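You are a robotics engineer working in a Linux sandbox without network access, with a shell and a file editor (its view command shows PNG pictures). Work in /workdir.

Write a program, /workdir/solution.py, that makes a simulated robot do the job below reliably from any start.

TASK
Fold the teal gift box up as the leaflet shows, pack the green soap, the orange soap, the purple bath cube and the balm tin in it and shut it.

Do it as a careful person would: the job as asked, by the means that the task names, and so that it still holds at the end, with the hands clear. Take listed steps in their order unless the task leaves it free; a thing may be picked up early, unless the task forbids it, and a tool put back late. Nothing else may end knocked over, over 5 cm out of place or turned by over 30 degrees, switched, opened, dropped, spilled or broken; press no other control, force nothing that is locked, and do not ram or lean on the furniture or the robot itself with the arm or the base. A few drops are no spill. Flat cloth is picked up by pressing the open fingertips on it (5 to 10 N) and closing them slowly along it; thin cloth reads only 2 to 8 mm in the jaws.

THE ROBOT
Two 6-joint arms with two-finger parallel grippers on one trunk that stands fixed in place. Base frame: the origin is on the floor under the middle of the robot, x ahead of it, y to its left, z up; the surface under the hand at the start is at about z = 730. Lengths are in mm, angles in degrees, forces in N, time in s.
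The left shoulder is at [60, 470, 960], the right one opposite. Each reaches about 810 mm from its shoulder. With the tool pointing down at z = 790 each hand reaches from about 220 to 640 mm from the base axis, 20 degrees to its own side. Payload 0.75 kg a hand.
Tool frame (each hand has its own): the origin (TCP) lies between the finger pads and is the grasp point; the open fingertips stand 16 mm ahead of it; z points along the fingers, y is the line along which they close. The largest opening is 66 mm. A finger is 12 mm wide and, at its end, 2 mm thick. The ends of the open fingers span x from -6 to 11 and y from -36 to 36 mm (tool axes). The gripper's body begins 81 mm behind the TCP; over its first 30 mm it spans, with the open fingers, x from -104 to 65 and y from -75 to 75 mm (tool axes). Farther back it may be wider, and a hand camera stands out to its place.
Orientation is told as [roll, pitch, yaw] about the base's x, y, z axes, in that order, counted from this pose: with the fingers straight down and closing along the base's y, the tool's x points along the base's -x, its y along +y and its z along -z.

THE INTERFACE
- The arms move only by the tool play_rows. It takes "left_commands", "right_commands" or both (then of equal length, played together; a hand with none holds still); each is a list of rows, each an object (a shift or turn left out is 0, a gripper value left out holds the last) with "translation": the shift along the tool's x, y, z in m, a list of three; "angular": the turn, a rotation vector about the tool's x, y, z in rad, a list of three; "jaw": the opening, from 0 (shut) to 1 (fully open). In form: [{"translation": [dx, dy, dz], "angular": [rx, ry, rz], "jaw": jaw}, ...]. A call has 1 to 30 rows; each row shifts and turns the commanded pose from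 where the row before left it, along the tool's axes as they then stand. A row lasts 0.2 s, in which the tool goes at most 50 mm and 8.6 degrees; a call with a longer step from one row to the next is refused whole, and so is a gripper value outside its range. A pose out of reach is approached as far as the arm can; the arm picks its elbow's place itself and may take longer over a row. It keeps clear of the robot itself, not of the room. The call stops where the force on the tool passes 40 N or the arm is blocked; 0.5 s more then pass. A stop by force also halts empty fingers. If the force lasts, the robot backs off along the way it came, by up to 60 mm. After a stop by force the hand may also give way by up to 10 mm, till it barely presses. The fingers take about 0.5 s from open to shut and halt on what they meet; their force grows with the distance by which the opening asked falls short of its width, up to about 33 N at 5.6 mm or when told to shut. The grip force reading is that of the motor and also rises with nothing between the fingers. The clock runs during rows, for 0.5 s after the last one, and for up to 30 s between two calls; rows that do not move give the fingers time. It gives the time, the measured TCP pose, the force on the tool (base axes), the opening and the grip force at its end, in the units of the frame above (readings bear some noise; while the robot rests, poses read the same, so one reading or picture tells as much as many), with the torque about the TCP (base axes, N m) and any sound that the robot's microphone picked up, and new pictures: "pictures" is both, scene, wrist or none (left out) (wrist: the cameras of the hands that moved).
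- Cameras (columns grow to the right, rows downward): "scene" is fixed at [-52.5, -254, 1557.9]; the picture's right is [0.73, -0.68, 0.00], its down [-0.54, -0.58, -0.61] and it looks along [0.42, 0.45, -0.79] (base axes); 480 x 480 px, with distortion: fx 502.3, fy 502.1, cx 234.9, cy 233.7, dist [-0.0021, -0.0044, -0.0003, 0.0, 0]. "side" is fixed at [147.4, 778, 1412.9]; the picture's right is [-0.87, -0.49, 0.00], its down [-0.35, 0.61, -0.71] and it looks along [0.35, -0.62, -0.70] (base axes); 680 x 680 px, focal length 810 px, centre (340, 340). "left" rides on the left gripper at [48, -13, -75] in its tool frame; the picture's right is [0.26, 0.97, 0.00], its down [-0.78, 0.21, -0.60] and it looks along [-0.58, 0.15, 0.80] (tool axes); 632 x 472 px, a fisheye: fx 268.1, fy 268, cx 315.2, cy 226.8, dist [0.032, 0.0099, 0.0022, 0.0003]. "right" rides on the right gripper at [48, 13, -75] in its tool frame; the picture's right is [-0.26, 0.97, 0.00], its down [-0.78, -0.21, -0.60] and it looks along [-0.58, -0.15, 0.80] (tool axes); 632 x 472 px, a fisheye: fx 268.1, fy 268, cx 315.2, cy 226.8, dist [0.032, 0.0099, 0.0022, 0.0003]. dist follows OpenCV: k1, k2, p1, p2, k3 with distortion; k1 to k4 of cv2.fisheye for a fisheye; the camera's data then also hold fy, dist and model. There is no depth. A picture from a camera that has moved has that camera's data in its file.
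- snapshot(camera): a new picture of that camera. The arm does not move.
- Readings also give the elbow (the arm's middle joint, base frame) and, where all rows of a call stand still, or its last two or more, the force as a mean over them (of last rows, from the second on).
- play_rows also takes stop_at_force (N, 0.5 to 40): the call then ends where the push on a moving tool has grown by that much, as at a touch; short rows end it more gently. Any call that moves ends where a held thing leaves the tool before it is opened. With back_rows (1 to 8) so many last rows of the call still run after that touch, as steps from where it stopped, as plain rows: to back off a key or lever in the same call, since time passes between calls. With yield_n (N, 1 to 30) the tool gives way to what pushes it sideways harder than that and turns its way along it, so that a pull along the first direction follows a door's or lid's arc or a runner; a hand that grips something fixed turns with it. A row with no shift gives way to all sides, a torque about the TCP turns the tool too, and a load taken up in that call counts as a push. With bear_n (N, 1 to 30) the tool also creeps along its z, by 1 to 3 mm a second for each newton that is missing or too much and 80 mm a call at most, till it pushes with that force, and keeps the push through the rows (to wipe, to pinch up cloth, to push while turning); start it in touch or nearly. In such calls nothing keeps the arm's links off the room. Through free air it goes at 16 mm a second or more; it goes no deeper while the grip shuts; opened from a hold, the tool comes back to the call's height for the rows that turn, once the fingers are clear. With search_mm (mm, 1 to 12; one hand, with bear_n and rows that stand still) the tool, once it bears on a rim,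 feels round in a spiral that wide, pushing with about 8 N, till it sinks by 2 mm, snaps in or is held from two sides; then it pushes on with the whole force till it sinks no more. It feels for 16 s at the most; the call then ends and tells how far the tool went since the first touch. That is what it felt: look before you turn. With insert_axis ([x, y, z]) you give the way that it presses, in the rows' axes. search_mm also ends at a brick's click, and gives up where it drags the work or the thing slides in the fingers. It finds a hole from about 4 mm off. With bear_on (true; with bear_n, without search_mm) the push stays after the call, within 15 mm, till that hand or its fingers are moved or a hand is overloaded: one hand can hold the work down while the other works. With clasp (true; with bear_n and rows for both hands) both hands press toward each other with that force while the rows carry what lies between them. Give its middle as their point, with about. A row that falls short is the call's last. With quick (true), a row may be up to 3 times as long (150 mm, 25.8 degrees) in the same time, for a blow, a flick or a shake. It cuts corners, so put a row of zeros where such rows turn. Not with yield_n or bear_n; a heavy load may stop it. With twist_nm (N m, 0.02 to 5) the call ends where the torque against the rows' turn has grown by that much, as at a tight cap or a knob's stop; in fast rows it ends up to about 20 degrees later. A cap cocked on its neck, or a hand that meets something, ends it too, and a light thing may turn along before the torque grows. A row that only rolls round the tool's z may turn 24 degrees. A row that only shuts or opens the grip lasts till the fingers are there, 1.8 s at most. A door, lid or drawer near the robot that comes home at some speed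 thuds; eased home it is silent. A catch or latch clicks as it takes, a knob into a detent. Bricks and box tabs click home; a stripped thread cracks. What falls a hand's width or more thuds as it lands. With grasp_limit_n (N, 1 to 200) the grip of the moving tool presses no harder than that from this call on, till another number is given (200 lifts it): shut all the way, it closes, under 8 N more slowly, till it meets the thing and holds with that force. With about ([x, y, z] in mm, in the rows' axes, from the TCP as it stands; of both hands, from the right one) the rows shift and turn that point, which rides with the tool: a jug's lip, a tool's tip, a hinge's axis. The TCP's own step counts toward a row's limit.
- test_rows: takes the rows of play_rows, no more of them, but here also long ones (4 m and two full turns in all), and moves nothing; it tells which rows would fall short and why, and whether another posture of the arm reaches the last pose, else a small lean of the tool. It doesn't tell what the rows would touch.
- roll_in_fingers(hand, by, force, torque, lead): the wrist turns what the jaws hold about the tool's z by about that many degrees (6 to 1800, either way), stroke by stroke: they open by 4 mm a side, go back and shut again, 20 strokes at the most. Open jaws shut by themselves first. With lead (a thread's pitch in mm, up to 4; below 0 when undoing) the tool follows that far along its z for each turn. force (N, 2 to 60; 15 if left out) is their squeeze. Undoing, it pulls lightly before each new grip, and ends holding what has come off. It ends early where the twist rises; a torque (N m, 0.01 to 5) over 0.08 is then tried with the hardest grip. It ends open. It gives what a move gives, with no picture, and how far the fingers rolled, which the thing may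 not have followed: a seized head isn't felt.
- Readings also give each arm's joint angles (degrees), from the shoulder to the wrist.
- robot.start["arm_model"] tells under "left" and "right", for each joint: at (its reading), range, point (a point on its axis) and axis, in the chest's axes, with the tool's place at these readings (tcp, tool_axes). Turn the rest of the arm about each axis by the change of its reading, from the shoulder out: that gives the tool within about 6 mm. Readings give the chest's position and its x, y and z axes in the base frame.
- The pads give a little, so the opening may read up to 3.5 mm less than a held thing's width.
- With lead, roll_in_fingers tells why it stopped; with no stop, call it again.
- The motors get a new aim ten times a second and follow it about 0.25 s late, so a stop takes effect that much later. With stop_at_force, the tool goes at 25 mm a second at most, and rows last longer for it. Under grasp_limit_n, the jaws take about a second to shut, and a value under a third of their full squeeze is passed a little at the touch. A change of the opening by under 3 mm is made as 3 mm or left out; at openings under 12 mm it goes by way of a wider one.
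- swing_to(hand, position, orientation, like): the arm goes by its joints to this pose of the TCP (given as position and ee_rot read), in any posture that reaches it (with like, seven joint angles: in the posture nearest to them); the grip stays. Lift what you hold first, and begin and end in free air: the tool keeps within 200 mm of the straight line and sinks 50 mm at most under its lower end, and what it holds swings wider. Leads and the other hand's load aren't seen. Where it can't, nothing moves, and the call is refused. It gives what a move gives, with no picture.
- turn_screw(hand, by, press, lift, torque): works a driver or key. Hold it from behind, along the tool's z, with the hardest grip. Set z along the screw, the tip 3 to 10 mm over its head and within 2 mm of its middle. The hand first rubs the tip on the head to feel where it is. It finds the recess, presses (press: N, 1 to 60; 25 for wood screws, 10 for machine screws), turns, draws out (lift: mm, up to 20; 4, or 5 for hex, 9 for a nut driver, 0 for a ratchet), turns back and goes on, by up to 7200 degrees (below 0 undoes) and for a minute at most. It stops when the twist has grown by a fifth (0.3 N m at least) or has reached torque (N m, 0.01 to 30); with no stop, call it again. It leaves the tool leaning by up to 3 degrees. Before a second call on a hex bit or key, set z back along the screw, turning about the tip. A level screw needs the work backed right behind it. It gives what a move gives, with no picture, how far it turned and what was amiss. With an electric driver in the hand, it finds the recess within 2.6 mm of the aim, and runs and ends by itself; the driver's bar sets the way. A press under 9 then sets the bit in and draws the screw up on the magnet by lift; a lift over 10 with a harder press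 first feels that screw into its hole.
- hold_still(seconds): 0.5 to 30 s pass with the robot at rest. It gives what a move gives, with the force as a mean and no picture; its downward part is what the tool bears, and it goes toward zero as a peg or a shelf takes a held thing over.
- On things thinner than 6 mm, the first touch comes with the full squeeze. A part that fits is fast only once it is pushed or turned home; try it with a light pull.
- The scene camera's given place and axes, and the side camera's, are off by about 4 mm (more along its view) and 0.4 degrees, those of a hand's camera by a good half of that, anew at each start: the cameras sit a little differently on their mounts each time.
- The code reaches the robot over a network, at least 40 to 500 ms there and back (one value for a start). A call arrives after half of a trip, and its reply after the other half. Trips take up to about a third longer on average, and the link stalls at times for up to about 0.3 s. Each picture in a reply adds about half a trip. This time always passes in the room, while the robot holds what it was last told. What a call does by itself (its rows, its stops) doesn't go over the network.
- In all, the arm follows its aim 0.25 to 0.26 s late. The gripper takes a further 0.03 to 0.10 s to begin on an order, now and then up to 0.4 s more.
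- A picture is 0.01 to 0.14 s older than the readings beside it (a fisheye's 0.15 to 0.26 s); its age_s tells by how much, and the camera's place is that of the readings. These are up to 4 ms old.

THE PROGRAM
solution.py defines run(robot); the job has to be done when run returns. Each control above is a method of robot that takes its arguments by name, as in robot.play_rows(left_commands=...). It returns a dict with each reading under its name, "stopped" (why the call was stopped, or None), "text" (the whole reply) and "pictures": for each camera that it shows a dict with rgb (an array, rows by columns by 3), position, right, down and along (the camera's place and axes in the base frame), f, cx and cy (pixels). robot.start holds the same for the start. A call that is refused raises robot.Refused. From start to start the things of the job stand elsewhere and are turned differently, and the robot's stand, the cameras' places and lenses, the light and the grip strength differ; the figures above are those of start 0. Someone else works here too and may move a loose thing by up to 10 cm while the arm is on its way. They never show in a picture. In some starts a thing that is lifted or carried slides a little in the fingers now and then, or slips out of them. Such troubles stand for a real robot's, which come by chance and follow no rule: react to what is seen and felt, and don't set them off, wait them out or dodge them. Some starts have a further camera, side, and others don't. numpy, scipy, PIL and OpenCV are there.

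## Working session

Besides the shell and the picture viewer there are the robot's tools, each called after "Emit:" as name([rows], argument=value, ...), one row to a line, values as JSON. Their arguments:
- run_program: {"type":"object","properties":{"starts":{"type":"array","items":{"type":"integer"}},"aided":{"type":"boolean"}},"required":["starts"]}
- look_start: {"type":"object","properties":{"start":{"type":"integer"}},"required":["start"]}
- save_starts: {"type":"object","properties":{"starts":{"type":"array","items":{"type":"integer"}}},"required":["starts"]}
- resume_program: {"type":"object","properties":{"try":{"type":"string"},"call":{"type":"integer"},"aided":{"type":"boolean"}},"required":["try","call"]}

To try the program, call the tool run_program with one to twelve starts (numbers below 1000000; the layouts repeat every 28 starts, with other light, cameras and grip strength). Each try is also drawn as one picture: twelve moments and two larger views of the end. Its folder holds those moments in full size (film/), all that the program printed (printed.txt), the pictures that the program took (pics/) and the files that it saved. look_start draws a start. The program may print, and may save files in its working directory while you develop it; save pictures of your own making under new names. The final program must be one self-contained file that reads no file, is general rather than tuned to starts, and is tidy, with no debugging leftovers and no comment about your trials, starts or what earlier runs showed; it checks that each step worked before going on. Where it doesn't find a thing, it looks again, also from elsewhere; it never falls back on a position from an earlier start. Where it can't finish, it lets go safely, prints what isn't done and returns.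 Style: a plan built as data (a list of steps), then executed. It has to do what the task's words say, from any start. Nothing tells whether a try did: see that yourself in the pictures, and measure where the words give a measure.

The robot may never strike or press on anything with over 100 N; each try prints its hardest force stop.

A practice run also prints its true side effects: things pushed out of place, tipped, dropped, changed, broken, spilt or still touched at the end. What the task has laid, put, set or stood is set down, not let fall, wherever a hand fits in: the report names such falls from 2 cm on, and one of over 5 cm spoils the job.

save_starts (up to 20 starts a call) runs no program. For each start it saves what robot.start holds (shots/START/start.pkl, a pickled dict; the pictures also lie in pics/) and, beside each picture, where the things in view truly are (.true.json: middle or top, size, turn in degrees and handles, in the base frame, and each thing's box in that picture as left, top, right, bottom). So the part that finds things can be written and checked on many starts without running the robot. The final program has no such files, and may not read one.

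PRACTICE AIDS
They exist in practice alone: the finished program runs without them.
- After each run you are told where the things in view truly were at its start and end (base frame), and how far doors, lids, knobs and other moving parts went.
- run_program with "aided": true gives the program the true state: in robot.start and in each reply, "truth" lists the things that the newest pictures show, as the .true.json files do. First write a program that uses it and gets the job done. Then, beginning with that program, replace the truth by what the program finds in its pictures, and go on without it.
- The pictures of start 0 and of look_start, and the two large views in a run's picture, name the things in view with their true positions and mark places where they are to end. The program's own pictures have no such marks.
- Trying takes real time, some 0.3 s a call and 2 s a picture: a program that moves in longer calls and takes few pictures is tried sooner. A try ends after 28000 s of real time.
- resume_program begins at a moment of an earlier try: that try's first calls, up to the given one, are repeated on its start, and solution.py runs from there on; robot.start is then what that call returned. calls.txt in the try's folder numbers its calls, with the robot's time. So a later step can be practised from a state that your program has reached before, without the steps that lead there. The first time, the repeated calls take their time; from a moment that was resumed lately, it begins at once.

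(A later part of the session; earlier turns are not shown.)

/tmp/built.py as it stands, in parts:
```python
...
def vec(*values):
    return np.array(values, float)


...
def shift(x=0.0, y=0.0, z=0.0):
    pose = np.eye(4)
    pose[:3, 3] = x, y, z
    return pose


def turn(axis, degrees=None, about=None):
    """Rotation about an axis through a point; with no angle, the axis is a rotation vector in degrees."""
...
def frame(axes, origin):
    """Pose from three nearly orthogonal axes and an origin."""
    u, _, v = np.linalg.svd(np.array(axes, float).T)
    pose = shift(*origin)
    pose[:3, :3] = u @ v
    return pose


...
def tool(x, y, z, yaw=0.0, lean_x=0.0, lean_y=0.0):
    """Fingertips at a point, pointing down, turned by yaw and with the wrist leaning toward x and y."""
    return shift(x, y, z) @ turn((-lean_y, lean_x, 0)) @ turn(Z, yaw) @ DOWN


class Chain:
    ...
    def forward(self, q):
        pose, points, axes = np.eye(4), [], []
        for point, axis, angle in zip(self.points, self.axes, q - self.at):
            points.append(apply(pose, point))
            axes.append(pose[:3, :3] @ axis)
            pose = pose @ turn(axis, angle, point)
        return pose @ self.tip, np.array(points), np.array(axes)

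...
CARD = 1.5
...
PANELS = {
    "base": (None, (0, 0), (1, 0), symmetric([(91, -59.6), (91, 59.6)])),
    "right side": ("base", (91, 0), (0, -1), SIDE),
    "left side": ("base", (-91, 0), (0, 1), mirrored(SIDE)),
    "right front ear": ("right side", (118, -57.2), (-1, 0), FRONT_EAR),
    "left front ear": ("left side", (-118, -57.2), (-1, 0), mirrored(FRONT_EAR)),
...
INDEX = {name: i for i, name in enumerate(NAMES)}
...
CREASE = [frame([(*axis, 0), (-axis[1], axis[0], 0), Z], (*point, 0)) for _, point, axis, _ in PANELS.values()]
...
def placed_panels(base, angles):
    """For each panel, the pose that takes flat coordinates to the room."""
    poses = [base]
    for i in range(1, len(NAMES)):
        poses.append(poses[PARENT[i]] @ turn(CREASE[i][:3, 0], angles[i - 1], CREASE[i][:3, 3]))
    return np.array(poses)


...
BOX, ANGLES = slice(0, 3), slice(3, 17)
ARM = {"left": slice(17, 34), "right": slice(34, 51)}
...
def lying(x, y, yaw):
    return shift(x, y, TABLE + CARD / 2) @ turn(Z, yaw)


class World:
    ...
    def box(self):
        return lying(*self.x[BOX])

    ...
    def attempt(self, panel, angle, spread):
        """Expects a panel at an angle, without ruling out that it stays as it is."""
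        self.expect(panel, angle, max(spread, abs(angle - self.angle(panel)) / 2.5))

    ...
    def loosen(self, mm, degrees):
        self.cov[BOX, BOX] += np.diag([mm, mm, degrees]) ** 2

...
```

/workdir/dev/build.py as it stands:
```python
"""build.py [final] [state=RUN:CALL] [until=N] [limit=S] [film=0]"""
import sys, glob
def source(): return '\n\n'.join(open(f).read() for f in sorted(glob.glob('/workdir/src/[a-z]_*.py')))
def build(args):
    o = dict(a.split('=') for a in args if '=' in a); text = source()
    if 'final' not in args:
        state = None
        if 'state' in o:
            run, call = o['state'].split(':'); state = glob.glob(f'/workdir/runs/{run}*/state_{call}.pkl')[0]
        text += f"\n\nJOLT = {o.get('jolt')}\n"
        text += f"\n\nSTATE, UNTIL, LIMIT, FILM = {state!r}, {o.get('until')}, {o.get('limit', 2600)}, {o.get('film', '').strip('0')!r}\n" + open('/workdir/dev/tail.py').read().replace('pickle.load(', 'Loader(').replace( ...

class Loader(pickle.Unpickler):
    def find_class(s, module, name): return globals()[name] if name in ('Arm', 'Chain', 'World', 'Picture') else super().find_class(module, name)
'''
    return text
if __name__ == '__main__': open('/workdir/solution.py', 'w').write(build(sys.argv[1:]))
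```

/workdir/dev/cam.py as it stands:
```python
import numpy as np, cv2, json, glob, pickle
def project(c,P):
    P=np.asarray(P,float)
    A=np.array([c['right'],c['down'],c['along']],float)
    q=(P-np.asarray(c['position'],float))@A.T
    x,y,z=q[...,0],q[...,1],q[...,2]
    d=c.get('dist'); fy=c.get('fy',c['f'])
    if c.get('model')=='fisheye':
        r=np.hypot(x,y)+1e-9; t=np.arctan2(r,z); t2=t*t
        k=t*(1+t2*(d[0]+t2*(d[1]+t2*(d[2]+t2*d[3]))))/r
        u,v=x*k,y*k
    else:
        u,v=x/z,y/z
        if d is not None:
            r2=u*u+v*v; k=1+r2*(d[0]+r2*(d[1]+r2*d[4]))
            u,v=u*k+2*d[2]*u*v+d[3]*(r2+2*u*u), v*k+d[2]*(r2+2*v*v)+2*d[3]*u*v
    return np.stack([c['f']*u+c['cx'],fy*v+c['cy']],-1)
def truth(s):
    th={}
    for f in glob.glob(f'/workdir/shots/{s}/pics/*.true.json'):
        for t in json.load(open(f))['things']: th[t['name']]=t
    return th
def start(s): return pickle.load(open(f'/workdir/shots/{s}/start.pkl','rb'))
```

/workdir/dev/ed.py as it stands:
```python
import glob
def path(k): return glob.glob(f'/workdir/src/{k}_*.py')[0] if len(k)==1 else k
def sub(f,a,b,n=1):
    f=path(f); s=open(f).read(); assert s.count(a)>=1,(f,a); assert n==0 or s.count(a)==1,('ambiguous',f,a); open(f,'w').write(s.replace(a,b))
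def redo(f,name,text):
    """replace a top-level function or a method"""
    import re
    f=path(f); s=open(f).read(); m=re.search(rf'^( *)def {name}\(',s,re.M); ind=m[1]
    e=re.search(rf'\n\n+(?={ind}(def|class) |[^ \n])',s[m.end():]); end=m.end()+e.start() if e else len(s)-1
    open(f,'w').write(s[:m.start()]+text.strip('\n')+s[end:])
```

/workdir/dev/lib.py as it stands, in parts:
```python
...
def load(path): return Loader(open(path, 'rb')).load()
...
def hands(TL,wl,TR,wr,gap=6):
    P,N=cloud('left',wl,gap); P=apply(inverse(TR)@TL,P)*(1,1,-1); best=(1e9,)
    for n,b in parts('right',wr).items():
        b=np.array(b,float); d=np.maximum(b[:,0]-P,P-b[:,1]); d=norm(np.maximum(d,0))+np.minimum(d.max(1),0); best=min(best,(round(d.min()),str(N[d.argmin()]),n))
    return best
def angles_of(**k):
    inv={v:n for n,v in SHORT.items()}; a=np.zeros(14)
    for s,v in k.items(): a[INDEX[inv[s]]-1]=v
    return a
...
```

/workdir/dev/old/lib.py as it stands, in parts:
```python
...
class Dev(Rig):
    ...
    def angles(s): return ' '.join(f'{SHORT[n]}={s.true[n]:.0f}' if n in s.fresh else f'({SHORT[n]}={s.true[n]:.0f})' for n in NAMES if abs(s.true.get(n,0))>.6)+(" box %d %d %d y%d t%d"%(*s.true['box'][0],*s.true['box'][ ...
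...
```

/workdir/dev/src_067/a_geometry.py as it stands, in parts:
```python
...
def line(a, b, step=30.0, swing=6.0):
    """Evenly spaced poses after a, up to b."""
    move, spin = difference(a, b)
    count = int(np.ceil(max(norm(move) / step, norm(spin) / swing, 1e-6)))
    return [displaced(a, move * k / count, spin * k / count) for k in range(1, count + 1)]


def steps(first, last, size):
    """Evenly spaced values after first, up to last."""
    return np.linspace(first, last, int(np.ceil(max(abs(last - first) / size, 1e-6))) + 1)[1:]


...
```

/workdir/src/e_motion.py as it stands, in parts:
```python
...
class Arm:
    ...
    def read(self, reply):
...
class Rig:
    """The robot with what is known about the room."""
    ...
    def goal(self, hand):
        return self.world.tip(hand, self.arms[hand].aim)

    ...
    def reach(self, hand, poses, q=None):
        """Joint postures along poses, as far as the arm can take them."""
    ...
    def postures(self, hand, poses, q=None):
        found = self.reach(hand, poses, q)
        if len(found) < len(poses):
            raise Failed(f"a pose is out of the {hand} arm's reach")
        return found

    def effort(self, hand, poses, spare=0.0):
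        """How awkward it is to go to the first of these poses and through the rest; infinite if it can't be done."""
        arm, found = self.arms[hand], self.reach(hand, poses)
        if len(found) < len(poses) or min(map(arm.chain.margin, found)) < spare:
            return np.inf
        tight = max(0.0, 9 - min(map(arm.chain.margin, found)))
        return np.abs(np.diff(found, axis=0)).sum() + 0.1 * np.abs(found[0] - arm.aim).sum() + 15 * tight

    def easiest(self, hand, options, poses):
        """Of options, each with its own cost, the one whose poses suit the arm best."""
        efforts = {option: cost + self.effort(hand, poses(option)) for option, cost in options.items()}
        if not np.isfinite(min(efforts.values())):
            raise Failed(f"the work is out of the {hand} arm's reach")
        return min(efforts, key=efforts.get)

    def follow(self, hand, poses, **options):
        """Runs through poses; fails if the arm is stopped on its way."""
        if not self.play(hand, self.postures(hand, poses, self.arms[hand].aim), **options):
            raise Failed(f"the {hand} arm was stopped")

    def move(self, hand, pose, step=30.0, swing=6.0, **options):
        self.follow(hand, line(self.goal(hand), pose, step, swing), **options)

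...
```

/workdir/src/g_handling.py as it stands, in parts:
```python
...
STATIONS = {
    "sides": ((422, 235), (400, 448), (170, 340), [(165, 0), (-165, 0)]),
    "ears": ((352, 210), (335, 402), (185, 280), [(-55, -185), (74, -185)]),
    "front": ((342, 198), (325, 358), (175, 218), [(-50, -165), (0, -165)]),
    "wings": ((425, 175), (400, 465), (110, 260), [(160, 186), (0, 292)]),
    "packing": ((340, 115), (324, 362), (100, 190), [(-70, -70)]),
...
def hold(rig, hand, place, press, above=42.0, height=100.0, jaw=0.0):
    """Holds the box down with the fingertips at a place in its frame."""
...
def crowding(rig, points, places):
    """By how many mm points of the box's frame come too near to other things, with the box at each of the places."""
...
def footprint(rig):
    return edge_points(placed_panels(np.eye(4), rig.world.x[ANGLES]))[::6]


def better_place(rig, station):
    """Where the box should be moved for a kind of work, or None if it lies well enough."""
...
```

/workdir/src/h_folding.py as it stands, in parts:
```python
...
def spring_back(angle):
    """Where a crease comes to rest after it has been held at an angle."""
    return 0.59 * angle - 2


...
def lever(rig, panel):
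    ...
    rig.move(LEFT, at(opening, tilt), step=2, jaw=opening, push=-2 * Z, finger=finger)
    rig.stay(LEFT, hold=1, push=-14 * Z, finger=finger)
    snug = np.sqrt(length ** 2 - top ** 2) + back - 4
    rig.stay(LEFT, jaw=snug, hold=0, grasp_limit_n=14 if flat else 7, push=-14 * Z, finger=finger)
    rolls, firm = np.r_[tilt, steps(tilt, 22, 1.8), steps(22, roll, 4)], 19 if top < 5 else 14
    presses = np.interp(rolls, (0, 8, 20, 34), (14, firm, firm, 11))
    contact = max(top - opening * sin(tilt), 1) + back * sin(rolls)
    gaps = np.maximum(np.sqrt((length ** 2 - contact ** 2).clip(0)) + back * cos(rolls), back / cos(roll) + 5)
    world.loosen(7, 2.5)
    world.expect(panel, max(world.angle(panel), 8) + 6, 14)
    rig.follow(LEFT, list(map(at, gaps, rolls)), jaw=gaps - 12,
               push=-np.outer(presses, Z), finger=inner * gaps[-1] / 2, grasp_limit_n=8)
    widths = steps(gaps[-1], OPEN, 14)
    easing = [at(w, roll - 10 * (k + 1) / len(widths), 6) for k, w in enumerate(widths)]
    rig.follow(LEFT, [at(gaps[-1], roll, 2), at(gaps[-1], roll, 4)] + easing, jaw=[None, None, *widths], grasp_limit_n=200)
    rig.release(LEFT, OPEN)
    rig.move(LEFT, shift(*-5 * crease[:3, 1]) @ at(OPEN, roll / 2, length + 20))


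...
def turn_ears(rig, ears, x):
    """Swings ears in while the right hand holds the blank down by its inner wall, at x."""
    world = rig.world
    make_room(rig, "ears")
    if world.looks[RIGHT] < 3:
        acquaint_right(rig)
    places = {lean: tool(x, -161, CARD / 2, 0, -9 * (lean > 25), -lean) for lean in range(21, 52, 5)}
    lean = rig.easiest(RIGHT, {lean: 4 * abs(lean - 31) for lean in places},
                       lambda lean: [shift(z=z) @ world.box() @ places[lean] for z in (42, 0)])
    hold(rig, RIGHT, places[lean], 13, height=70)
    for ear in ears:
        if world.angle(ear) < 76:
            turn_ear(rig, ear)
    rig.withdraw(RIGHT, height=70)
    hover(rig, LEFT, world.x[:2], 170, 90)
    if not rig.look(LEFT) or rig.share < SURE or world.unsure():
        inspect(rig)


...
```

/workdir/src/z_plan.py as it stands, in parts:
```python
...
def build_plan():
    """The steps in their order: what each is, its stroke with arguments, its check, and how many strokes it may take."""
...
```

View /workdir/runs/069_start81/film.png

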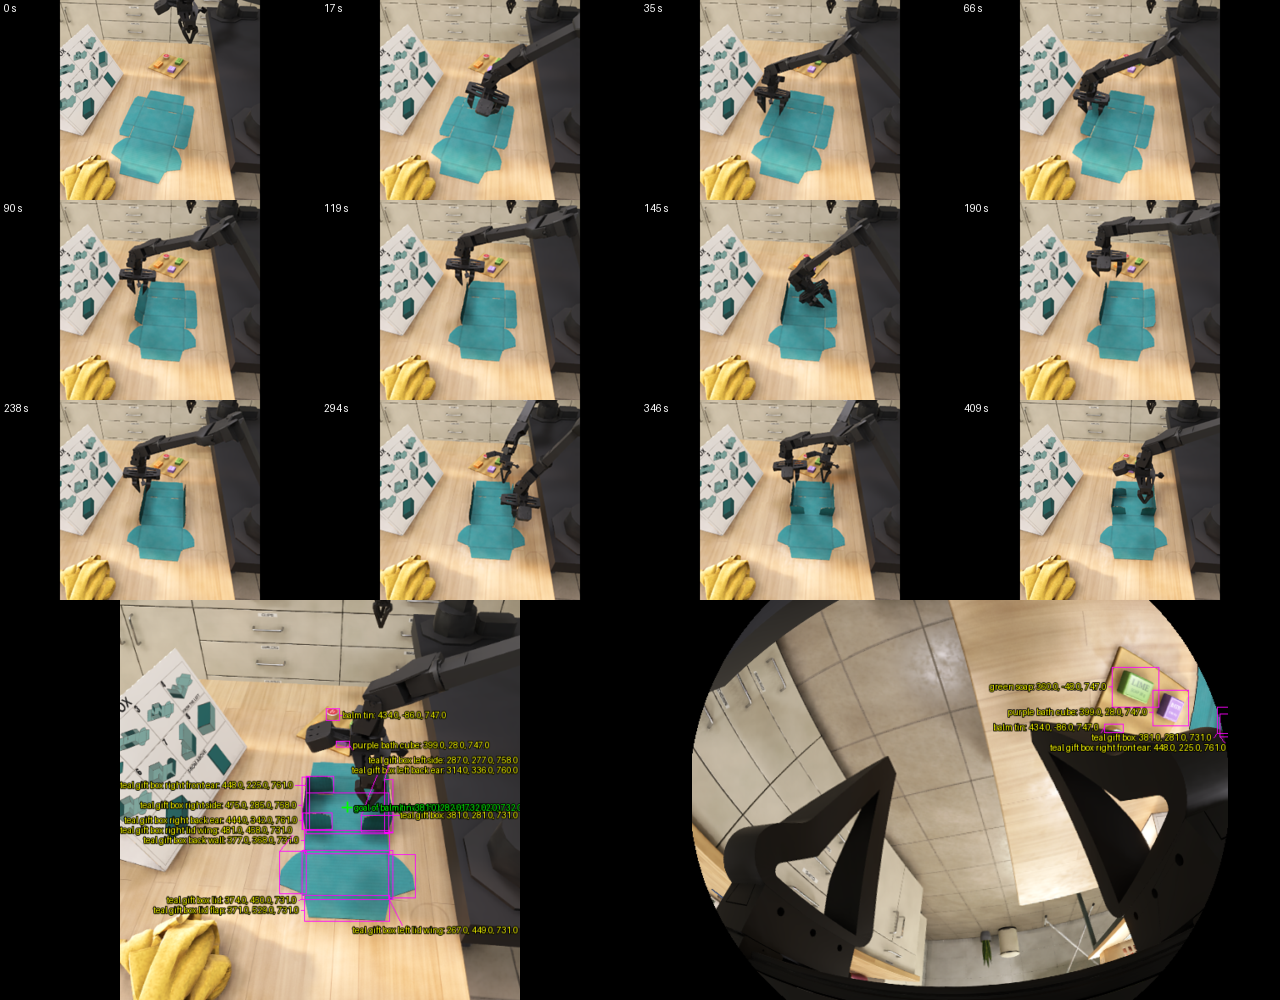

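```bash
cd /workdir; cat dev/lib.py; cat > /tmp/reach81.py <<'EOF'
exec(open('/workdir/dev/lib.py').read())
st=load('/workdir/runs/069_start81/state_162.pkl')
g=Rig.__new__(Rig); g.__dict__.update(st); w=g.world
print('shoulder',g.arms[RIGHT].chain.shoulder, 'arm err',w.x[ARM[RIGHT]].round(1))
best,xs,ys,needed=STATIONS['ears']
pts=np.vstack([footprint(g),[(x,y,0) for x,y in needed]])
for y in range(280,200,-10):
    row=[]
    for x in range(335,406,10):
        c=crowding(g,pts,vec((x,y,0)))[0]
        top=None
        for hx in range(74,-60,-12):
            ok=any(np.isfinite(g.effort(RIGHT,[shift(z=z)@lying(x,y,0)@tool(hx,-161,CARD/2,0,-9*(lean>25),-lean) for z in (42,0)])) for lean in range(21,52,5))
            if ok: top=hx;break
        row.append(f'{c:3.0f}/{top}')
    print(y,' '.join(f'{r:>8}' for r in row))
EOF
python3 /tmp/reach81.py
```

```text
"""the dev build in one namespace, for offline use"""
import sys, glob
sys.path.insert(0, '/workdir/dev')
from build import build
open('/tmp/built.py', 'w').write(build(['film=0']))
exec(compile(open('/tmp/built.py').read(), '/tmp/built.py', 'exec'), globals())
def load(path): return Loader(open(path, 'rb')).load()
def rundir(run): return sorted(glob.glob(f'/workdir/runs/{run}*'))[-1]
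_files = {}
def picture_of(run, s, hide=True):
    import json
    if run not in _files: _files[run] = [(f[:-4] + 'png', json.load(open(f))) for f in sorted(glob.glob(rundir(run) + '/pics/*.json'), key=lambda f: int(f.split('/')[-1].split('_')[0])) if f.endswith(('left.json', 'right.json'))]
    name = min(_files[run], key=lambda e: norm(vec(*e[1]['position']) - s['data']['position']) + norm(vec(*e[1]['along']) - s['data']['along']) + abs(e[1].get('age_s', 0) - s['data']['age_s']))[0]
    d = dict(s['data']); d['rgb'] = cv2.imread(name)[..., ::-1]
    p = Picture(d); p.name = name
    if hide: p.hide_fingers(s['mount'], s['width'])
    return p
def parts(hand,w):
    sy=-1 if hand=='left' else 1
    B=dict(rail=((-36,28),(-77,77),(92,128)),block=((-124,-36),(-25,25),(110,160)),stalk=((20,63),(sy*13-16,sy*13+16),(82,112)),body=((-33,33),(-33,33),(128,240)))
    for s in(1,-1):
        for h0,h1 in((0,6),(6,14),(14,24),(24,36),(36,50),(50,66),(66,92)):
            h=min((h0+h1)/2,66); B[f'f{s}_{h0}']=((-4.8-.35*h,4.8+.21*h),tuple(sorted((s*w/2,s*(w/2+2.7+.4*h)))),(h0,h1))
    return B
_clouds={}
def cloud(hand,w,gap=6):
    key=hand,round(w),gap
    if key not in _clouds:
        P=[];N=[]
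        for n,b in parts(hand,round(w)).items():
            g=np.stack(np.meshgrid(*[np.linspace(a,c,int((c-a)/gap)+2) for a,c in b],indexing='ij'),-1); m=np.ones(g.shape[:3],bool); m[1:-1,1:-1,1:-1]=0
            P.append(g[m]*(1,1,-1)); N+=[n]*m.sum()
        _clouds[key]=np.vstack(P),np.array(N)
    return _clouds[key]
def hands(TL,wl,TR,wr,gap=6):
    P,N=cloud('left',wl,gap); P=apply(inverse(TR)@TL,P)*(1,1,-1); best=(1e9,)
    for n,b in parts('right',wr).items():
        b=np.array(b,float); d=np.maximum(b[:,0]-P,P-b[:,1]); d=norm(np.maximum(d,0))+np.minimum(d.max(1),0); best=min(best,(round(d.min()),str(N[d.argmin()]),n))
    return best
def angles_of(**k):
    inv={v:n for n,v in SHORT.items()}; a=np.zeros(14)
    for s,v in k.items(): a[INDEX[inv[s]]-1]=v
    return a
def card(hand,T,w,angles,skip=(),hmin=14,gap=6):
    P,N=cloud(hand,w,gap); k=-P[:,2]>=hmin; P=apply(T,P[k]); N=N[k]; res=[(round(P[:,2].min()),str(N[P[:,2].argmin()]),'table')]
    for i,M in enumerate(placed_panels(np.eye(4),angles)):
        if SHORT[NAMES[i]] in skip: continue
        Q=apply(inverse(M),P); o=np.maximum((Q[:,:2]@BOUNDS[i,:,:2].T+BOUNDS[i,:,2]).max(1),0); d=np.hypot(o,Q[:,2]); res.append((round(d.min()),str(N[d.argmin()]),SHORT[NAMES[i]]))
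    return sorted(res)[:3]
shoulder [  60.  -469.9  960.1] arm err [ 0.1 -0.   0.4 -0.6 -0.7  4.3 -0.8 -1.1  0.1 -0.  -0.   0.  -0.  -0.   0.   0.  -0. ]
280     3/74     2/74     0/74     0/74     0/74     0/62     0/50     0/50
270    16/74    11/74     9/74     4/74     0/74     0/74     0/62     0/50
260    27/74    23/74    20/74    14/74    10/74    10/74     9/74    10/62
250    36/74    33/74    29/74    23/74    23/74    24/74    20/74    23/74
240    45/74    42/74    37/74    30/74    32/74    33/74    30/74    32/74
230    55/74    51/74    44/74    40/74    41/74    42/74    39/74    41/74
220    64/74    57/74    52/74    47/74    51/74    52/74    48/74    51/74
210    71/74    65/74    61/74    54/74    60/74    62/74    56/74    60/74
```

```bash
cd /workdir; for f in runs/06[12489]_start*/trace.txt; do echo -n "$(echo $f | cut -d/ -f2 | sed 's/_start/:/') "; grep "## turn in the last ear" $f | head -1 | grep -o "@.*" | tr '\n' ' '; grep "## roll the front" $f | tail -1 | grep -o "@.*" | tr '\n' ' '; grep "## pack" $f | head -1 | grep -o "@.*"; done | awk '$3>225'; python3 dev/tr.py 064_53 | head -30 | cut -c1-140
```

```text
061:29 @345 235 -2 @348 209 -1 @345 125 -1
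062:31 @393 244 -1 @346 211 -1 @356 118 -0
062:44 @346 259 0 @333 213 -0 @335 121 -1
064:45 @351 253 -1 @337 216 -2 @341 124 -1
064:48 @357 231 2 @335 172 -2 @342 175 -1
064:52 @337 229 4 @341 205 -1 @340 112 -0
064:53 @379 289 3 @343 208 -1 @341 171 0
064:57 @341 230 -1 @348 207 -0 @342 115 -0
068:72 @349 254 -0 @338 205 -1 @346 119 -1
069:80 @338 253 4 @333 211 -1 @342 118 -1
069:81 @381 277 2 069:82 @335 216 4 @334 203 -1 @342 114 0
0 ## find the blank | @0 0 0
10 ## lift a side | @435 354 -10
26 ## lift a side | rs=12 @432 358 -10
40 ## right side | rs=23 @428 357 -10
71 ## left side | rs=85 @397 298 -2
98 ## left side | ls=9 @419 294 1
113 ## left side | ls=15 @426 295 1
127 ## left side | ls=26/28 @433 295 1
142 ## three ears | ls=85 @435 295 1
156 look r acquaint_right:1315 0.89 @381 287 2 err[-1. -0.8 0.6] MISS
158 look r acquaint_right:1315 0.69 @381 288 2 err[-0.9 0.1 0.5] MISS
202 ## the last ear | rfe=88 rbe=88 lbe=89 @379 289 3
236 ## front | lfe=88 @377 269 -1
254 ## front | @375 271 -1
271 ## front | iw=11/14 @375 278 -1
288 ## front | iw=17/20 @374 286 -2
304 ## front | iw=22/25 @373 297 -3
337 ## front | fw=25 iw=27/25~3 @350 207 -1
349 ## front | fw=16 iw=81/79~3 @343 208 -1
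394 ## right lid wing | @343 176 -0
422 ## right lid wing | rlw=16 @412 186 1
441 ## right lid wing | rlw=24 @411 177 4
450 FAILED Failed("a pose is out of the left arm's reach") ['stand_up:1463', 'bend:1431', 'follow:846', 'postures:826']
455 look l regain>inspect 0.51 LOST rlw=85/44~24 @408 180 4 err[9.4 6.1 -4.8]
457 ## right lid wing | rlw=46 @398 173 8
472 look l pinch>approach>approach 0.59 LOST @427 185 -0 err[1.3 -4. -0.4]
490 ## right lid wing | rlw=86 @421 189 -1
505 ## left lid wing | rlw=94 @419 190 -0
520 ## left lid wing | llw=11 @419 188 -1
537 ## left lid wing | llw=18/20 @421 184 -1
```

```bash
cd /workdir; sed -n 30,200p dev/mock.py; cat > /tmp/clear.py <<'EOF'
exec(open('/workdir/dev/lib.py').read())
ang=angles_of(rs=84,ls=84,rfe=88,rbe=88,lbe=88)
P=placed_panels(np.eye(4),ang)
ear='left front ear'; side,hinge=PANELS[ear][0],CREASE[INDEX[ear]]; right,back=np.sign(hinge[:2,3])
def at(angle,depth=20.):
    grip=frame([right*back*Y,-back*Z,-right*X],(right*(143.5-depth),back*90.2,0))
    return P[INDEX[side]]@turn(hinge[:3,0],angle,hinge[:3,3])@grip
for x in (74,62,50,38,26):
    out=[]
    for lean in (21,31,41,51):
        R=tool(x,-161,CARD/2,0,-9*(lean>25),-lean)
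        out.append(min(hands(at(a,d),w,R,0)+(a,) for a in range(0,153,12) for d,w in ((20,1),(-25,26)) if d==20 or a in (0,84)))
    print(x,out)
EOF
python3 /tmp/clear.py
```

```text
                    if 'pack' in names and 'release' in names and r['jaw']<1:
                        v=st[names.index('pack')].f_locals; P=g.world.box()@np.eye(4)@inverse(g.world.box())@v['target']@v['setting']@inverse(v['grip']); s.truth[v['item']]=dict(centre=P[:3,3],yaw=np.degrees(np.arctan2(P[1,0],P[0,0])))
                        s.packs.append(f"{h[0]}{np.degrees(np.arccos(-v['grip'][2,2])):.0f}"+('x' if v['held']>40 else '')+('T' if not in_box(g,v['target'][:2,3]) else '>' if norm((v['target']-slot(g,SLOTS[v['item']]))[:3,3])>3 else ''))
                if CHECK:
                    tips={n:s.T[n]@TIP for n in HANDS}; out=[]
                    if norm(tips[LEFT][:3,3]-tips[RIGHT][:3,3])<330: out.append(hands(tips[LEFT],s.w[LEFT],tips[RIGHT],s.w[RIGHT],12))
                    if tips[h][2,3]<TABLE+230 and g.clearance is not None: out+=card(h,inverse(g.world.box())@tips[h],s.w[h],g.world.x[ANGLES],hmin=0 if 'cross' in names else 45,gap=12)[:1]
                    for o in out:
                        if o[0]<(12 if 'cross' in names or o[2] not in list(SHORT.values())+['table'] else 4):
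                            key=(h[0],'>'.join(n for n in names[::-1] if n not in PLUMBING|{'play_rows','<module>'})[-45:],o[2]); s.near[key]=min(s.near.get(key,(99,)),o[:2])
        s.t+=.6; l=s.reply()
        if 'press_tabs' in names and LEFT+'_commands' in k and g.arms[LEFT].push[2]<-15: l['heard']='click, click'
        return l
    def hold_still(s,seconds): s.t+=seconds; return s.reply()
    def snapshot(s,camera):
        d=dict(s.start['pictures'][camera]); s.t+=.7
        if camera in HANDS:
            C=s.T[camera]@TIP@s.arm[camera].given_mount; d.update(position=C[:3,3],right=C[:3,0],down=C[:3,1],along=C[:3,2],rgb=d['rgb']*0)
        return {'pictures':{camera:d},'time':s.t}
def observe(w,hand,*a):
    w.looks[hand]+=1
    for n in NAMES[1:]: w.expect(n,w.angle(n),.5)
    w.cov[BOX,BOX]=np.eye(3); return 1.
STIFFNESS=STIFFNESS*1e6; FRICTION=FRICTION*0; Arm.sag=lambda s,q:np.zeros(6); World.observe=observe; time.sleep=lambda t:0
def fit_item(views,item,near,floor,reach=30):
    t=m.truth[item]; return (1.,vec(*(t['centre'][:2] if floor<770 else near),t['yaw']))
def find_item(views,item,area=None): return 1.,vec(*m.truth[item]['centre'][:2])
def g_end(tr): return tr[-2].split('@')[-1]
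if __name__=='__main__':
  for n in [int(a) for a in sys.argv[1:] if a[0]!='-']:
    os.makedirs(f'/tmp/mock/{n}',exist_ok=True); os.chdir(f'/tmp/mock/{n}'); m=Mock(n); t0=time.time(); print(n,end=' ')
    Dev.save=Dev.dump=lambda s:0
    run(m); tr=open('trace.txt').read().split('\n'); print('   t',round(m.t),'cpu',round(time.time()-t0),'strokes',sum('##' in l for l in tr),'carries',sum('carry' in l and 'release' in l for l in tr),*m.packs,'@',g_end(tr),flush=True)
    for l in tr:
        if 'FAILED' in l: print('   ',l[:230])
    for k,v in m.near.items(): print('    near',k,v)
74 [(15, 'block', 'rail', 72), (13, 'block', 'rail', 60), (26, 'block', 'rail', 36), (44, 'block', 'rail', 36)]
62 [(9, 'block', 'rail', 60), (10, 'block', 'rail', 48), (19, 'block', 'rail', 36), (37, 'block', 'rail', 48)]
50 [(7, 'block', 'rail', 60), (8, 'block', 'rail', 48), (13, 'block', 'rail', 36), (31, 'block', 'rail', 24)]
38 [(6, 'block', 'rail', 48), (6, 'block', 'rail', 48), (10, 'block', 'rail', 36), (25, 'block', 'rail', 24)]
26 [(3, 'block', 'body', 48), (4, 'block', 'rail', 48), (8, 'block', 'rail', 24), (20, 'block', 'rail', 36)]
```

```bash
cd /workdir; python3 - <<'EOF'
exec(open('/workdir/dev/ed.py').read())
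sub('h', """    places = {lean: tool(x, -161, CARD / 2, 0, -9 * (lean > 25), -lean) for lean in range(21, 52, 5)}
    lean = rig.easiest(RIGHT, {lean: 4 * abs(lean - 31) for lean in places},
                       lambda lean: [shift(z=z) @ world.box() @ places[lean] for z in (42, 0)])
    hold(rig, RIGHT, places[lean], 13, height=70)
""", """    places = {(lean, short): tool(x - short, -161, CARD / 2, 0, -9 * (lean > 25), -lean)
              for lean, short in product(range(21, 52, 5), (0, 12, 24, 36))}
    stance = rig.easiest(RIGHT, {(lean, short): 4 * abs(lean - 31) + 20 * short for lean, short in places},
                         lambda stance: [shift(z=z) @ world.box() @ places[stance] for z in (42, 0)])
    hold(rig, RIGHT, places[stance], 13, height=70)
""")
EOF
cat > dev/corners.py <<'EOF'
"""kinematic dead-end test: each recorded stroke again, with the box near its station's best place: corners.py PART PARTS RUN..."""
import sys,re,copy
exec(open('/workdir/dev/lib.py').read())
class Quick(Rig):
    def play(s,hand,postures,jaw=None,hold=0,push=(0,0,0),finger=0.,**o):
        a=s.arms[hand]
        if len(postures): a.aim=a.q=postures[-1]; a.reading=a.chain.forward(a.q)[0]
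        j=[x for x in (jaw if np.ndim(jaw) else [jaw]) if x is not None]
        if j: a.width=max(0,j[-1])
        if hand==RIGHT and j and j[-1]==0 and sys._getframe(2).f_code.co_name=='roll_over': a.width=6
        a.push=np.array(np.broadcast_to(push,(max(len(postures),1),3))[-1],float); return True
    def wait(s,t): pass
    def look(s,hand,earlier=None): s.share=1; s.world.looks[hand]+=1; return True
    def view(s,hand): raise StopIteration
def inspect(rig): raise StopIteration
class Moved(Exception): pass
def make_room(rig,station):
    if getattr(rig,'placed',0): return
    rig.placed=1; rig.station=station; rig.world.x[BOX]=(0,0,0); goal=better_place(rig,station); rig.goal_=goal
    rig.world.x[BOX]=goal+rig.offs; rig.troubled=True
    if better_place(rig,station) is not None: raise Moved
plan=build_plan(); part,parts_=map(int,sys.argv[1:3])
dirs=sorted(d for r in sys.argv[3:] for d in glob.glob(f'/workdir/runs/{r}_start*'))[part::parts_]
for d in dirs:
    done=set(); bad=Counter()
    for f in sorted(glob.glob(d+'/state_*.pkl'),key=lambda f:int(re.search(r'_(\d+).pkl',f)[1]))[:-1]:
        st=load(f); name,stroke,args,ok,_=plan[min(st['step'],len(plan)-1)]
        if 'shut' in plan[-1][0] and st['step']>=len(plan)-6: name,stroke,args,ok,_=plan[-1]
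        if stroke in (survey,lift_a_side,pack,look_over): continue
        key=(name,tuple((st['world'].x[ANGLES]//17).clip(0).astype(int)))
        if key in done: continue
        done.add(key)
        for offs in ((9,9,-4),(9,-9,4),(-9,9,4),(-9,-9,-4),(9,9,4),(-9,9,-4)):
            g=Quick.__new__(Quick); g.__dict__.update(copy.deepcopy(st)); g.offs=vec(*offs); g.overbent=set()
            try: stroke(g,*args)
            except (StopIteration,Moved): pass
            except Failed as e:
                if getattr(g,'placed',0):
                    tb=[x.name for x in traceback.extract_tb(e.__traceback__)][2:5]
                    bad[name[-16:],'>'.join(tb),tuple(g.goal_[:2].round().astype(int).tolist())]+=1
    print(d.split('/')[-1],dict(bad),flush=True)
EOF
(timeout 560 python3 dev/corners.py 0 2 069 > /tmp/c0.txt 2>&1 &) ; timeout 560 python3 dev/corners.py 1 2 069 > /tmp/c1.txt 2>&1; sleep 5; cat /tmp/c0.txt /tmp/c1.txt | cut -c1-700
```

```text
069_start59 {('over and lock it', 'press_tabs>move>follow', (341, 200)): 1}
069_start73 {('over and lock it', 'press_tabs>move>follow', (341, 200)): 1}
069_start76 {('over and lock it', 'press_tabs>move>follow', (341, 200)): 1}
069_start78 {('over and lock it', 'press_tabs>move>follow', (341, 200)): 2, ('e right lid wing', 'bend>follow>postures', (426, 175)): 1}
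069_start80 {('over and lock it', 'press_tabs>move>follow', (341, 200)): 3, ('e right lid wing', 'bend>follow>postures', (426, 175)): 2}
069_start66 {('over and lock it', 'press_tabs>move>follow', (341, 200)): 2, ('e right lid wing', 'bend>follow>postures', (426, 175)): 1}
069_start74 {('over and lock it', 'press_tabs>move>follow', (341, 200)): 1}
069_start77 {('over and lock it', 'press_tabs>move>follow', (341, 200)): 1}
069_start79 {('over and lock it', 'press_tabs>move>follow', (341, 200)): 1}
069_start81 {}
069_start83 {('over and lock it', 'press_tabs>move>follow', (341, 200)): 1}
```

```bash
cd /workdir; sed -i "s/tb=\[x.name for x in/tb=[x.name+':'+str(x.lineno) for x in/; s/tuple(g.goal_\[:2\].round().astype(int).tolist())\]+=1/tuple(g.goal_[:2].round().astype(int).tolist()),offs,str(e)[-24:]]+=1/" dev/corners.py; time python3 dev/corners.py 0 6 069 | cut -c1-900;  python3 dev/corners.py 8 12 069 | cut -c1-1200; grep -n "" /tmp/built.py | sed -n '/def press_tabs/,/def fold_front/p' | cut -c1-150
```

```text
069_start59 {('over and lock it', 'press_tabs:1664>move:851>follow:847', (341, 200), (-9, 9, -4), "of the right arm's reach"): 1}
069_start78 {('over and lock it', 'press_tabs:1664>move:851>follow:847', (341, 200), (-9, 9, -4), "of the right arm's reach"): 2, ('e right lid wing', 'bend:1433>follow:847>postures:827', (426, 175), (-9, 9, 4), " of the left arm's reach"): 1}
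069_start80 {('over and lock it', 'press_tabs:1664>move:851>follow:847', (341, 200), (-9, 9, -4), "of the right arm's reach"): 3, ('e right lid wing', 'bend:1433>follow:847>postures:827', (426, 175), (-9, 9, 4), " of the left arm's reach"): 2}
1656:def press_tabs(rig):
1657:    """With the inner wall held in lightly, one left fingertip presses the wall's top until the tabs click home."""
1658:    world = rig.world
1659:    for panel, angle in zip(FRONT, (90, 55, 125)):
1660:        world.expect(panel, angle, 2)
1661:    for panel in NAMES[1:5]:
1662:        world.expect(panel, 89, 1)
1663:    rig.stay(RIGHT, jaw=12, hold=1)
1664:    rig.move(RIGHT, turn(world.box()[:3, 1], -11, rig.goal(RIGHT)[:3, 3]) @ rig.goal(RIGHT), swing=3)
1665:    rig.stay(RIGHT, jaw=0, hold=4, grasp_limit_n=5, push=-Z)
1666:    place = tool(72, -56, 54, 90, 8, 18) @ shift(y=-34)
1667:    world.loosen(4, 2)
1668:    approach(rig, LEFT, lambda: world.box() @ shift(10, 30, 40) @ place, OPEN, 150)
1669:    rig.settle(LEFT, lambda: world.box() @ shift(z=12) @ place, 2)
1670:    for force in (8, 14, 20, 25, 28):
1671:        rig.move(LEFT, world.box() @ place, push=-force * Z, finger=34, hold=4)
1672:        if rig.clicks > 1:
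1673:            break
1674:    rig.release(RIGHT, 24)
1675:    rig.move(LEFT, shift(z=5) @ rig.tip(LEFT), step=3)
1676:    rig.move(LEFT, shift(0, 40, 50) @ rig.goal(LEFT))
1677:    rig.withdraw(RIGHT)
1678:    world.loosen(5, 2)
1679:    if rig.clicks:
1680:        world.lock(*NAMES[1:5], *FRONT)
1681:    for panel, angle, spread in zip(FRONT, (75, 35, 100), (20, 12, 15)):
1682:        world.expect(panel, angle, spread)
1683:
1684:
1685:def fold_front(rig):
real	0m40.403s
user	0m39.450s
sys	0m0.200s
```

```bash
cd /workdir; python3 - <<'EOF'
exec(open('/workdir/dev/ed.py').read())
sub('e', """    def effort(self, hand, poses, spare=0.0):""", """    def within_reach(self, hand, poses):
        \"\"\"The poses that the arm can go through from where it is, up to the first that it can't.\"\"\"
        return poses[:len(self.reach(hand, poses, self.arms[hand].aim))]

    def effort(self, hand, poses, spare=0.0):""")
sub('h', """    world.loosen(7, 2.5)
    world.attempt(panel, max(before, spring_back(angle)), 10)
    rig.follow(LEFT, [crease @ turn(X, a) @ grip for a in steps(0, angle - 90, 5)], push=-2 * Z, hold=1)
    rig.wait(5)
""", """    angles = steps(90, angle, 5)
    way = rig.within_reach(LEFT, [crease @ turn(X, a - 90) @ grip for a in angles])
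    angle = max(angles[:len(way)], default=90)
    world.loosen(7, 2.5)
    world.attempt(panel, max(before, spring_back(angle)), 10)
    rig.follow(LEFT, way, push=-2 * Z, hold=1)
    rig.wait(5)
""")
sub('h', """    rig.move(RIGHT, turn(world.box()[:3, 1], -11, rig.goal(RIGHT)[:3, 3]) @ rig.goal(RIGHT), swing=3)
""", """    here = rig.goal(RIGHT)
    rig.follow(RIGHT, rig.within_reach(RIGHT, line(here, turn(world.box()[:3, 1], -11, here[:3, 3]) @ here, swing=3)))
""")
EOF
grep -n -A8 "^def steps\|^def line" src/a_geometry.py
cat > /tmp/roll.py <<'EOF'
import glob,re
for f in sorted(glob.glob('/workdir/runs/06[12489]_start*/trace.txt')):
    L=open(f).read().splitlines(); idx=[i for i,l in enumerate(L) if '##' in l]+[len(L)]
    for a,b in zip(idx,idx[1:]):
        seg=L[a:b]
        if not any('roll_over' in l for l in seg): continue
        looks=[l for l in seg if 'look' in l and ('roll_over' in l or 'hold>' in l or 'look r' in l)]
        def val(l,k):
            m=re.search(r'\b'+k+r'=(-?\d+)(?:/(-?\d+))?',l); return (m[2] or m[1]) if m else '0'
        fail=[l for l in seg if 'FAILED' in l]
        rs=[l for l in seg if 'look r' in l]
        l=rs[0] if rs else seg[0]
        ez=[re.search(r' e\[(.*?)\]',x)[1].split() for x in seg if re.search(r' R \S*roll_over:\d+ ',x)]
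        if fail or len(L)%5==0: print(f.split('/')[-2][1:].replace('_start',':'),seg[0].split()[0],'FAIL' if fail else 'ok  ',[val(l,k) for k in ('fw','wt','iw')],re.search(r'@(\S+ \S+ \S+)',l)[1],(re.search(r'err\[.*?\]',l) or [''])[0],' '.join(f'{e[1]},{e[2]}' for e in ez[2:10]))
EOF
python3 /tmp/roll.py
```

```text
86:def line(a, b, step=30.0, swing=6.0):
87-    """Evenly spaced poses after a, up to b."""
88-    move, spin = difference(a, b)
89-    count = int(np.ceil(max(norm(move) / step, norm(spin) / swing, 1e-6)))
90-    return [displaced(a, move * k / count, spin * k / count) for k in range(1, count + 1)]
91-
92-
93:def steps(first, last, size):
94-    """Evenly spaced values after first, up to last."""
95-    return np.linspace(first, last, int(np.ceil(max(abs(last - first) / size, 1e-6))) + 1)[1:]
96-
97-
98-def wrap(degrees):
99-    return (degrees + 180.0) % 360.0 - 180.0
100-
101-
61:28 315 FAIL ['18', '2', '80'] 341 209 -1 err[ 3.7 -1.6 -0.7] -2,1 -1,0 -3,0 -2,-2 0,1 1,10 5,14
62:33 284 FAIL ['17', '2', '79'] 333 203 -1 err[-2.9 -1.5  0.3] -2,0 -2,-1 -2,-2 -2,-2 -1,3 0,3 1,11 2,11
62:33 321 ok   ['50', '10', '81'] 331 203 -1 err[-3.1 -0.1  0.4] 0,1 1,2 0,1 -1,-2 -1,0 1,1 0,1 0,7
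62:39 264 ok   ['15', '2', '82'] 335 200 -0 err[-2.7  0.2 -0. ] -1,-1 -1,-1 -2,-2 -1,-1 -1,3 0,4 1,7 1,8
62:40 309 ok   ['16', '2', '81'] 341 201 -1 err[ 6.1 -2.7  0. ] -1,-1 -1,0 0,-1 0,-4 1,0 2,8 3,4 2,3
62:41 305 FAIL ['15', '1', '79'] 338 203 -1 err[ 8.  -1.  -0.2] 0,-1 0,0 -2,-1 -2,-3 -1,-1 0,0 1,8 3,11
62:41 340 FAIL ['47', '0', '81'] 336 202 -1 err[ 7.  -1.2 -0.4] 0,0 1,1 -1,0 0,-1 0,4 0,4 1,9 3,11
62:42 369 FAIL ['17', '3', '78'] 342 196 -1 err[ 7.9 -0.  -0.5] -1,-1 -1,-1 -2,-2 -2,-3 -1,0 1,8 5,11
64:48 281 ok   ['19', '1', '79'] 336 188 -0 err[ 3.   1.7 -0.5] -1,0 0,0 -1,-1 -1,-2 0,1 0,1 1,7 2,8
64:48 331 ok   ['52', '28', '81'] 347 211 -0 err[ 3.4  3.4 -0.3] 0,1 1,1 0,0 -2,-4 -1,-1 -1,-1 0,1 0,1
64:56 365 ok   ['18', '2', '78'] 338 212 -1 err[ 4.1 -2.4 -0.7] 0,0 1,-1 -1,0 -1,-3 0,1 2,8 3,5 2,4
64:58 302 ok   ['18', '3', '78'] 341 200 -0 err[-4.2  4.9  0.5] -1,-1 -1,-1 -3,-2 -3,-2 -2,1 1,9 2,3 1,3
68:66 252 ok   ['16', '3', '80'] 338 203 -1 err[-0.4 -1.7  0.9] -1,-1 0,-1 -1,-2 -1,-4 0,1 2,9 3,8 2,6
68:72 423 FAIL ['12', '3', '82'] 331 212 -2 err[-4.2  1.5  0.5] -1,0 -2,0 -1,0 3,18
69:59 269 FAIL ['17', '3', '78'] 341 203 -1 err[1.9 2.5 0.9] -1,0 -1,-2 -2,-1 4,18
69:66 248 FAIL ['16', '2', '79'] 341 200 -1 err[-1.4 -2.   0.2] -1,1 -1,-1 -4,-1 -2,-1 6,19
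69:78 267 FAIL ['15', '2', '80'] 338 201 -1 err[-1.2  1.6  0.8] -1,0 0,1 -2,1 -2,-3 -1,2 -1,2 1,9 2,9
69:79 336 ok   ['17', '3', '81'] 334 202 -1 err[ 6.5 -6.1 -0.5] 0,-1 1,0 -1,0 -1,-4 0,-3 2,4 1,2 2,9
69:80 268 FAIL ['17', '2', '79'] 333 213 -1 err[1.2 4.3 1.2] -1,0 0,-1 -3,-3 -1,-1 3,16 5,23
69:80 335 FAIL ['20', '-10', '85'] 337 205 -0 err[1.4 5.  0.8] 0,1 0,2 -1,2 3,20
```

```bash
cd /workdir; python3 dev/tr.py 069_80 276 296 | cut -c1-150; echo; python3 dev/tr.py 069_59 277 290 | cut -c1-150; echo; python3 dev/tr.py 068_66 260 274 | cut -c1-150; python3 dev/tr.py 069_80 | grep front | cut -c1-120; ls runs/069_start80/pics | tail -3;  ls runs/069_start59/pics | grep -c side; ls runs/069_start66/pics | grep -c side;  ls runs/069_start80/pics | grep -c side
```

```text
276 look r roll_over>approach>approach 0.80 @333 213 -1 moved[-0.1 -1.8 0. ] err[1.2 4.3 1.2]
277 R roll_over:1609 1 [-25 -166 69][44 4 1] e[0 1 -2] F[1 2 2] w0.0
278 R roll_over:1612 2 [-26 -155 28][44 4 1] e[-1 0 0] F[-5 -8 4] w0.0
279 R roll_over>settle 5 [-25 -136 7][32 4 1] e[0 1 0] F[-8 -12 4] w0.0
280 R roll_over:1619 4 [-25 -120 8][32 4 1] e[0 -1 0] F[-8 -13 4] w0.0
281 R roll_over:1620 14 [-25 -96 26][44 4 2] e[0 0 -1] F[-7 -13 4] w50.5
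282 R roll_over:1623 9 [-24 -64 57][43 4 1] e[0 -3 -3] F[-1 -5 2] w54.8 !! r9 held thing left
283 L roll_over>recover:801 3 [2 25 3][0 26 90] e[2 -1 3] F[2 -3 13] w0.0
284 R roll_over:1623 2 [-24 -62 59][44 4 1] e[0 -1 -1] F[-2 -5 -6] w55.4
285 R roll_over:1626 7 [-23 -50 63][45 4 1] e[1 3 16] F[-11 -22 14] w53.5
286 R roll_over:1626 6 [-22 -47 61][40 -1 -3] e[3 5 23] F[-11 -23 15] w52.5
286 FAILED Failed('the right hand is held off its place') ['fold_front:1700', 'roll_over:1627', 'check_place:856']
287 R regain>let_go:2095 3 [-22 -49 52][39 -1 -3] e[0 -2 -9] F[0 0 -7] w66.0
288 R regain>let_go>withdraw 7 [-23 -62 168][41 -1 -3] e[1 1 8] F[-1 -2 -6] w66.0
289 L regain>let_go:2095 3 [3 28 4][0 26 91] e[0 0 1] F[-5 3 -2] w18.2
290 L regain>let_go>withdraw 9 [3 40 161][-1 26 91] e[0 1 1] F[-2 -1 -8] w18.2
291 R regain>park:895 16 [-19 -501 203][2 -1 1] e[-3 2 4] F[8 6 1] w66.0
292 L regain>park:895 17 [-6 218 203][0 0 1] e[0 1 4] F[0 -1 -6] w66.0
293 L regain>inspect>tr 19 [79 -13 157][0 0 91] e[0 -1 -2] F[-11 9 -1] w66.0
294 look l regain>inspect 0.63 fw=41~8 wt=15/-30~32 iw=85/80~34 @335 220 -1 moved[2. 6.6 -0. ] err[2.1 9. 1.2]
295 L regain>inspect>tr 16 [50 20 160][-1 0 1] e[2 -1 1] F[10 -7 -2] w66.0
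296 look l regain>inspect 0.91 fw=37/40 wt=-20/-30~21 iw=72/80~19 @335 219 -1 moved[0.2 -1.4 -0. ] err[2.3 7.6 1.1]

277 look r roll_over>approach>approach 0.78 iw=78 @341 203 -1 moved[0.6 -0.1 -0. ] err[1.9 2.5 0.9]
278 R roll_over:1609 1 [-27 -171 68][44 4 2] e[-1 -2 -3] F[-1 -3 4] w0.0
279 R roll_over:1612 2 [-25 -155 27][44 4 2] e[0 0 -1] F[-4 -7 4] w0.0
280 R roll_over>settle 5 [-26 -138 7][32 4 1] e[-1 -1 -1] F[-8 -12 5] w0.0
281 R roll_over:1619 4 [-25 -120 8][32 4 1] e[0 -1 0] F[-7 -12 4] w0.0
282 R roll_over:1620 14 [-25 -97 26][44 4 2] e[0 -1 -2] F[-7 -12 5] w50.7
283 R roll_over:1623 9 [-23 -63 59][44 4 1] e[1 -2 -1] F[-9 -17 7] w55.9
284 R roll_over:1626 7 [-23 -48 65][45 4 1] e[2 4 18] F[-7 -17 19] w55.5
284 FAILED Failed('the right hand is held off its place') ['fold_front:1700', 'roll_over:1627', 'check_place:856']
285 R regain>let_go:2095 3 [-24 -52 54][44 4 1] e[-1 -3 -11] F[-1 -3 -4] w65.9
286 R regain>let_go>withdraw 7 [-20 -66 156][45 4 1] e[1 0 -3] F[-2 -1 -5] w65.9
287 L regain>let_go:2095 3 [2 23 4][-1 26 90] e[1 0 1] F[-1 0 0] w17.8
288 L regain>let_go>withdraw 9 [1 34 159][0 26 90] e[-1 0 -1] F[-1 -2 -8] w18.1
289 R regain>park:895 16 [-20 -492 201][0 0 1] e[2 1 2] F[9 7 -1] w65.9
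290 L regain>park:895 17 [-14 227 201][0 0 1] e[1 -1 1] F[10 -3 -1] w65.5

260 look r roll_over>approach>approach 0.81 @338 203 -1 moved[1.5 -1.9 0.1] err[-0.4 -1.7 0.9]
261 R roll_over:1608 1 [-27 -166 68][44 4 2] e[0 0 -3] F[1 1 2] w0.0
262 R roll_over:1611 2 [-25 -156 27][44 4 2] e[0 -1 -1] F[-4 -7 4] w0.0
263 R roll_over>settle 5 [-25 -139 7][32 4 1] e[0 -2 -1] F[-7 -9 4] w0.0
264 R roll_over:1618 4 [-25 -120 7][32 4 1] e[0 -1 -1] F[-6 -12 3] w0.0
265 R roll_over:1619 15 [-24 -97 27][44 4 1] e[0 0 -1] F[-7 -12 5] w48.7
266 R roll_over:1622 9 [-23 -62 58][44 4 1] e[1 -1 -2] F[-8 -13 3] w54.0
267 R roll_over:1625 7 [-23 -53 43][44 3 1] e[1 -1 -4] F[-4 -9 5] w43.5
268 R roll_over:1625 6 [-23 -53 38][38 -2 -1] e[2 0 1] F[-6 -12 6] w34.2
269 R roll_over:1625 6 [-23 -51 40][30 -10 -4] e[3 2 9] F[-5 -16 10] w28.1
270 R roll_over:1625 6 [-23 -53 36][22 -19 -4] e[2 3 8] F[-3 -8 5] w16.0
271 R roll_over:1627 3 [-24 -54 34][22 -19 -4] e[2 2 6] F[2 10 8] w11.1
272 L roll_over>withdraw 7 [-2 27 119][0 26 90] e[0 0 0] F[0 -1 -6] w0.0
273 R roll_over:1634 8 [-26 -107 31][22 -19 -4] e[0 3 4] F[5 14 0] w4.9
274 R roll_over:1636 8 [-25 -52 33][4 -20 -1] e[0 5 8] F[-5 -13 8] w4.9
175 ## front | lfe=88 @337 253 4
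191 ## front | iw=5 @336 260 3
205 ## front | iw=15 @335 270 3
222 ## front | iw=24 @334 283 3
256 ## front | fw=27 @337 213 -1
268 ## front | fw=20/18 iw=77/79 @333 214 -1
286 FAILED Failed('the right hand is held off its place') ['fold_front:1700', 'roll_over:1627', 'check_place:856']
300 ## front | fw=38 wt=-26/-30~15 iw=78/80~13 @334 217 -1
335 ## front | fw=24/20 wt=-28/-10~7 iw=100/85~6 @337 208 -0
350 FAILED Failed('the right hand is held off its place') ['fold_front:1700', 'roll_over:1627', 'check_place:856']
364 ## front | fw=38 wt=-31/-29~9 iw=88/85~8 @335 205 -1
382 ## front | fw=25/21 wt=-28/-8~6 iw=102/85~6 @333 211 -1
915_left.png
917_left.json
917_left.png
12
12
12
```

```bash
cd /workdir; grep "^269 " runs/069_start59/trace.txt | tail -1 | cut -c1-100; python3 dev/build.py state=069_start59:269 film=roll_over limit=600
```

```text
269 t579 ## roll the front wall over and lock it | rs=87 ls=85 rfe=87 lfe=88 rbe=88 lbe=87 fw=19/18 
```

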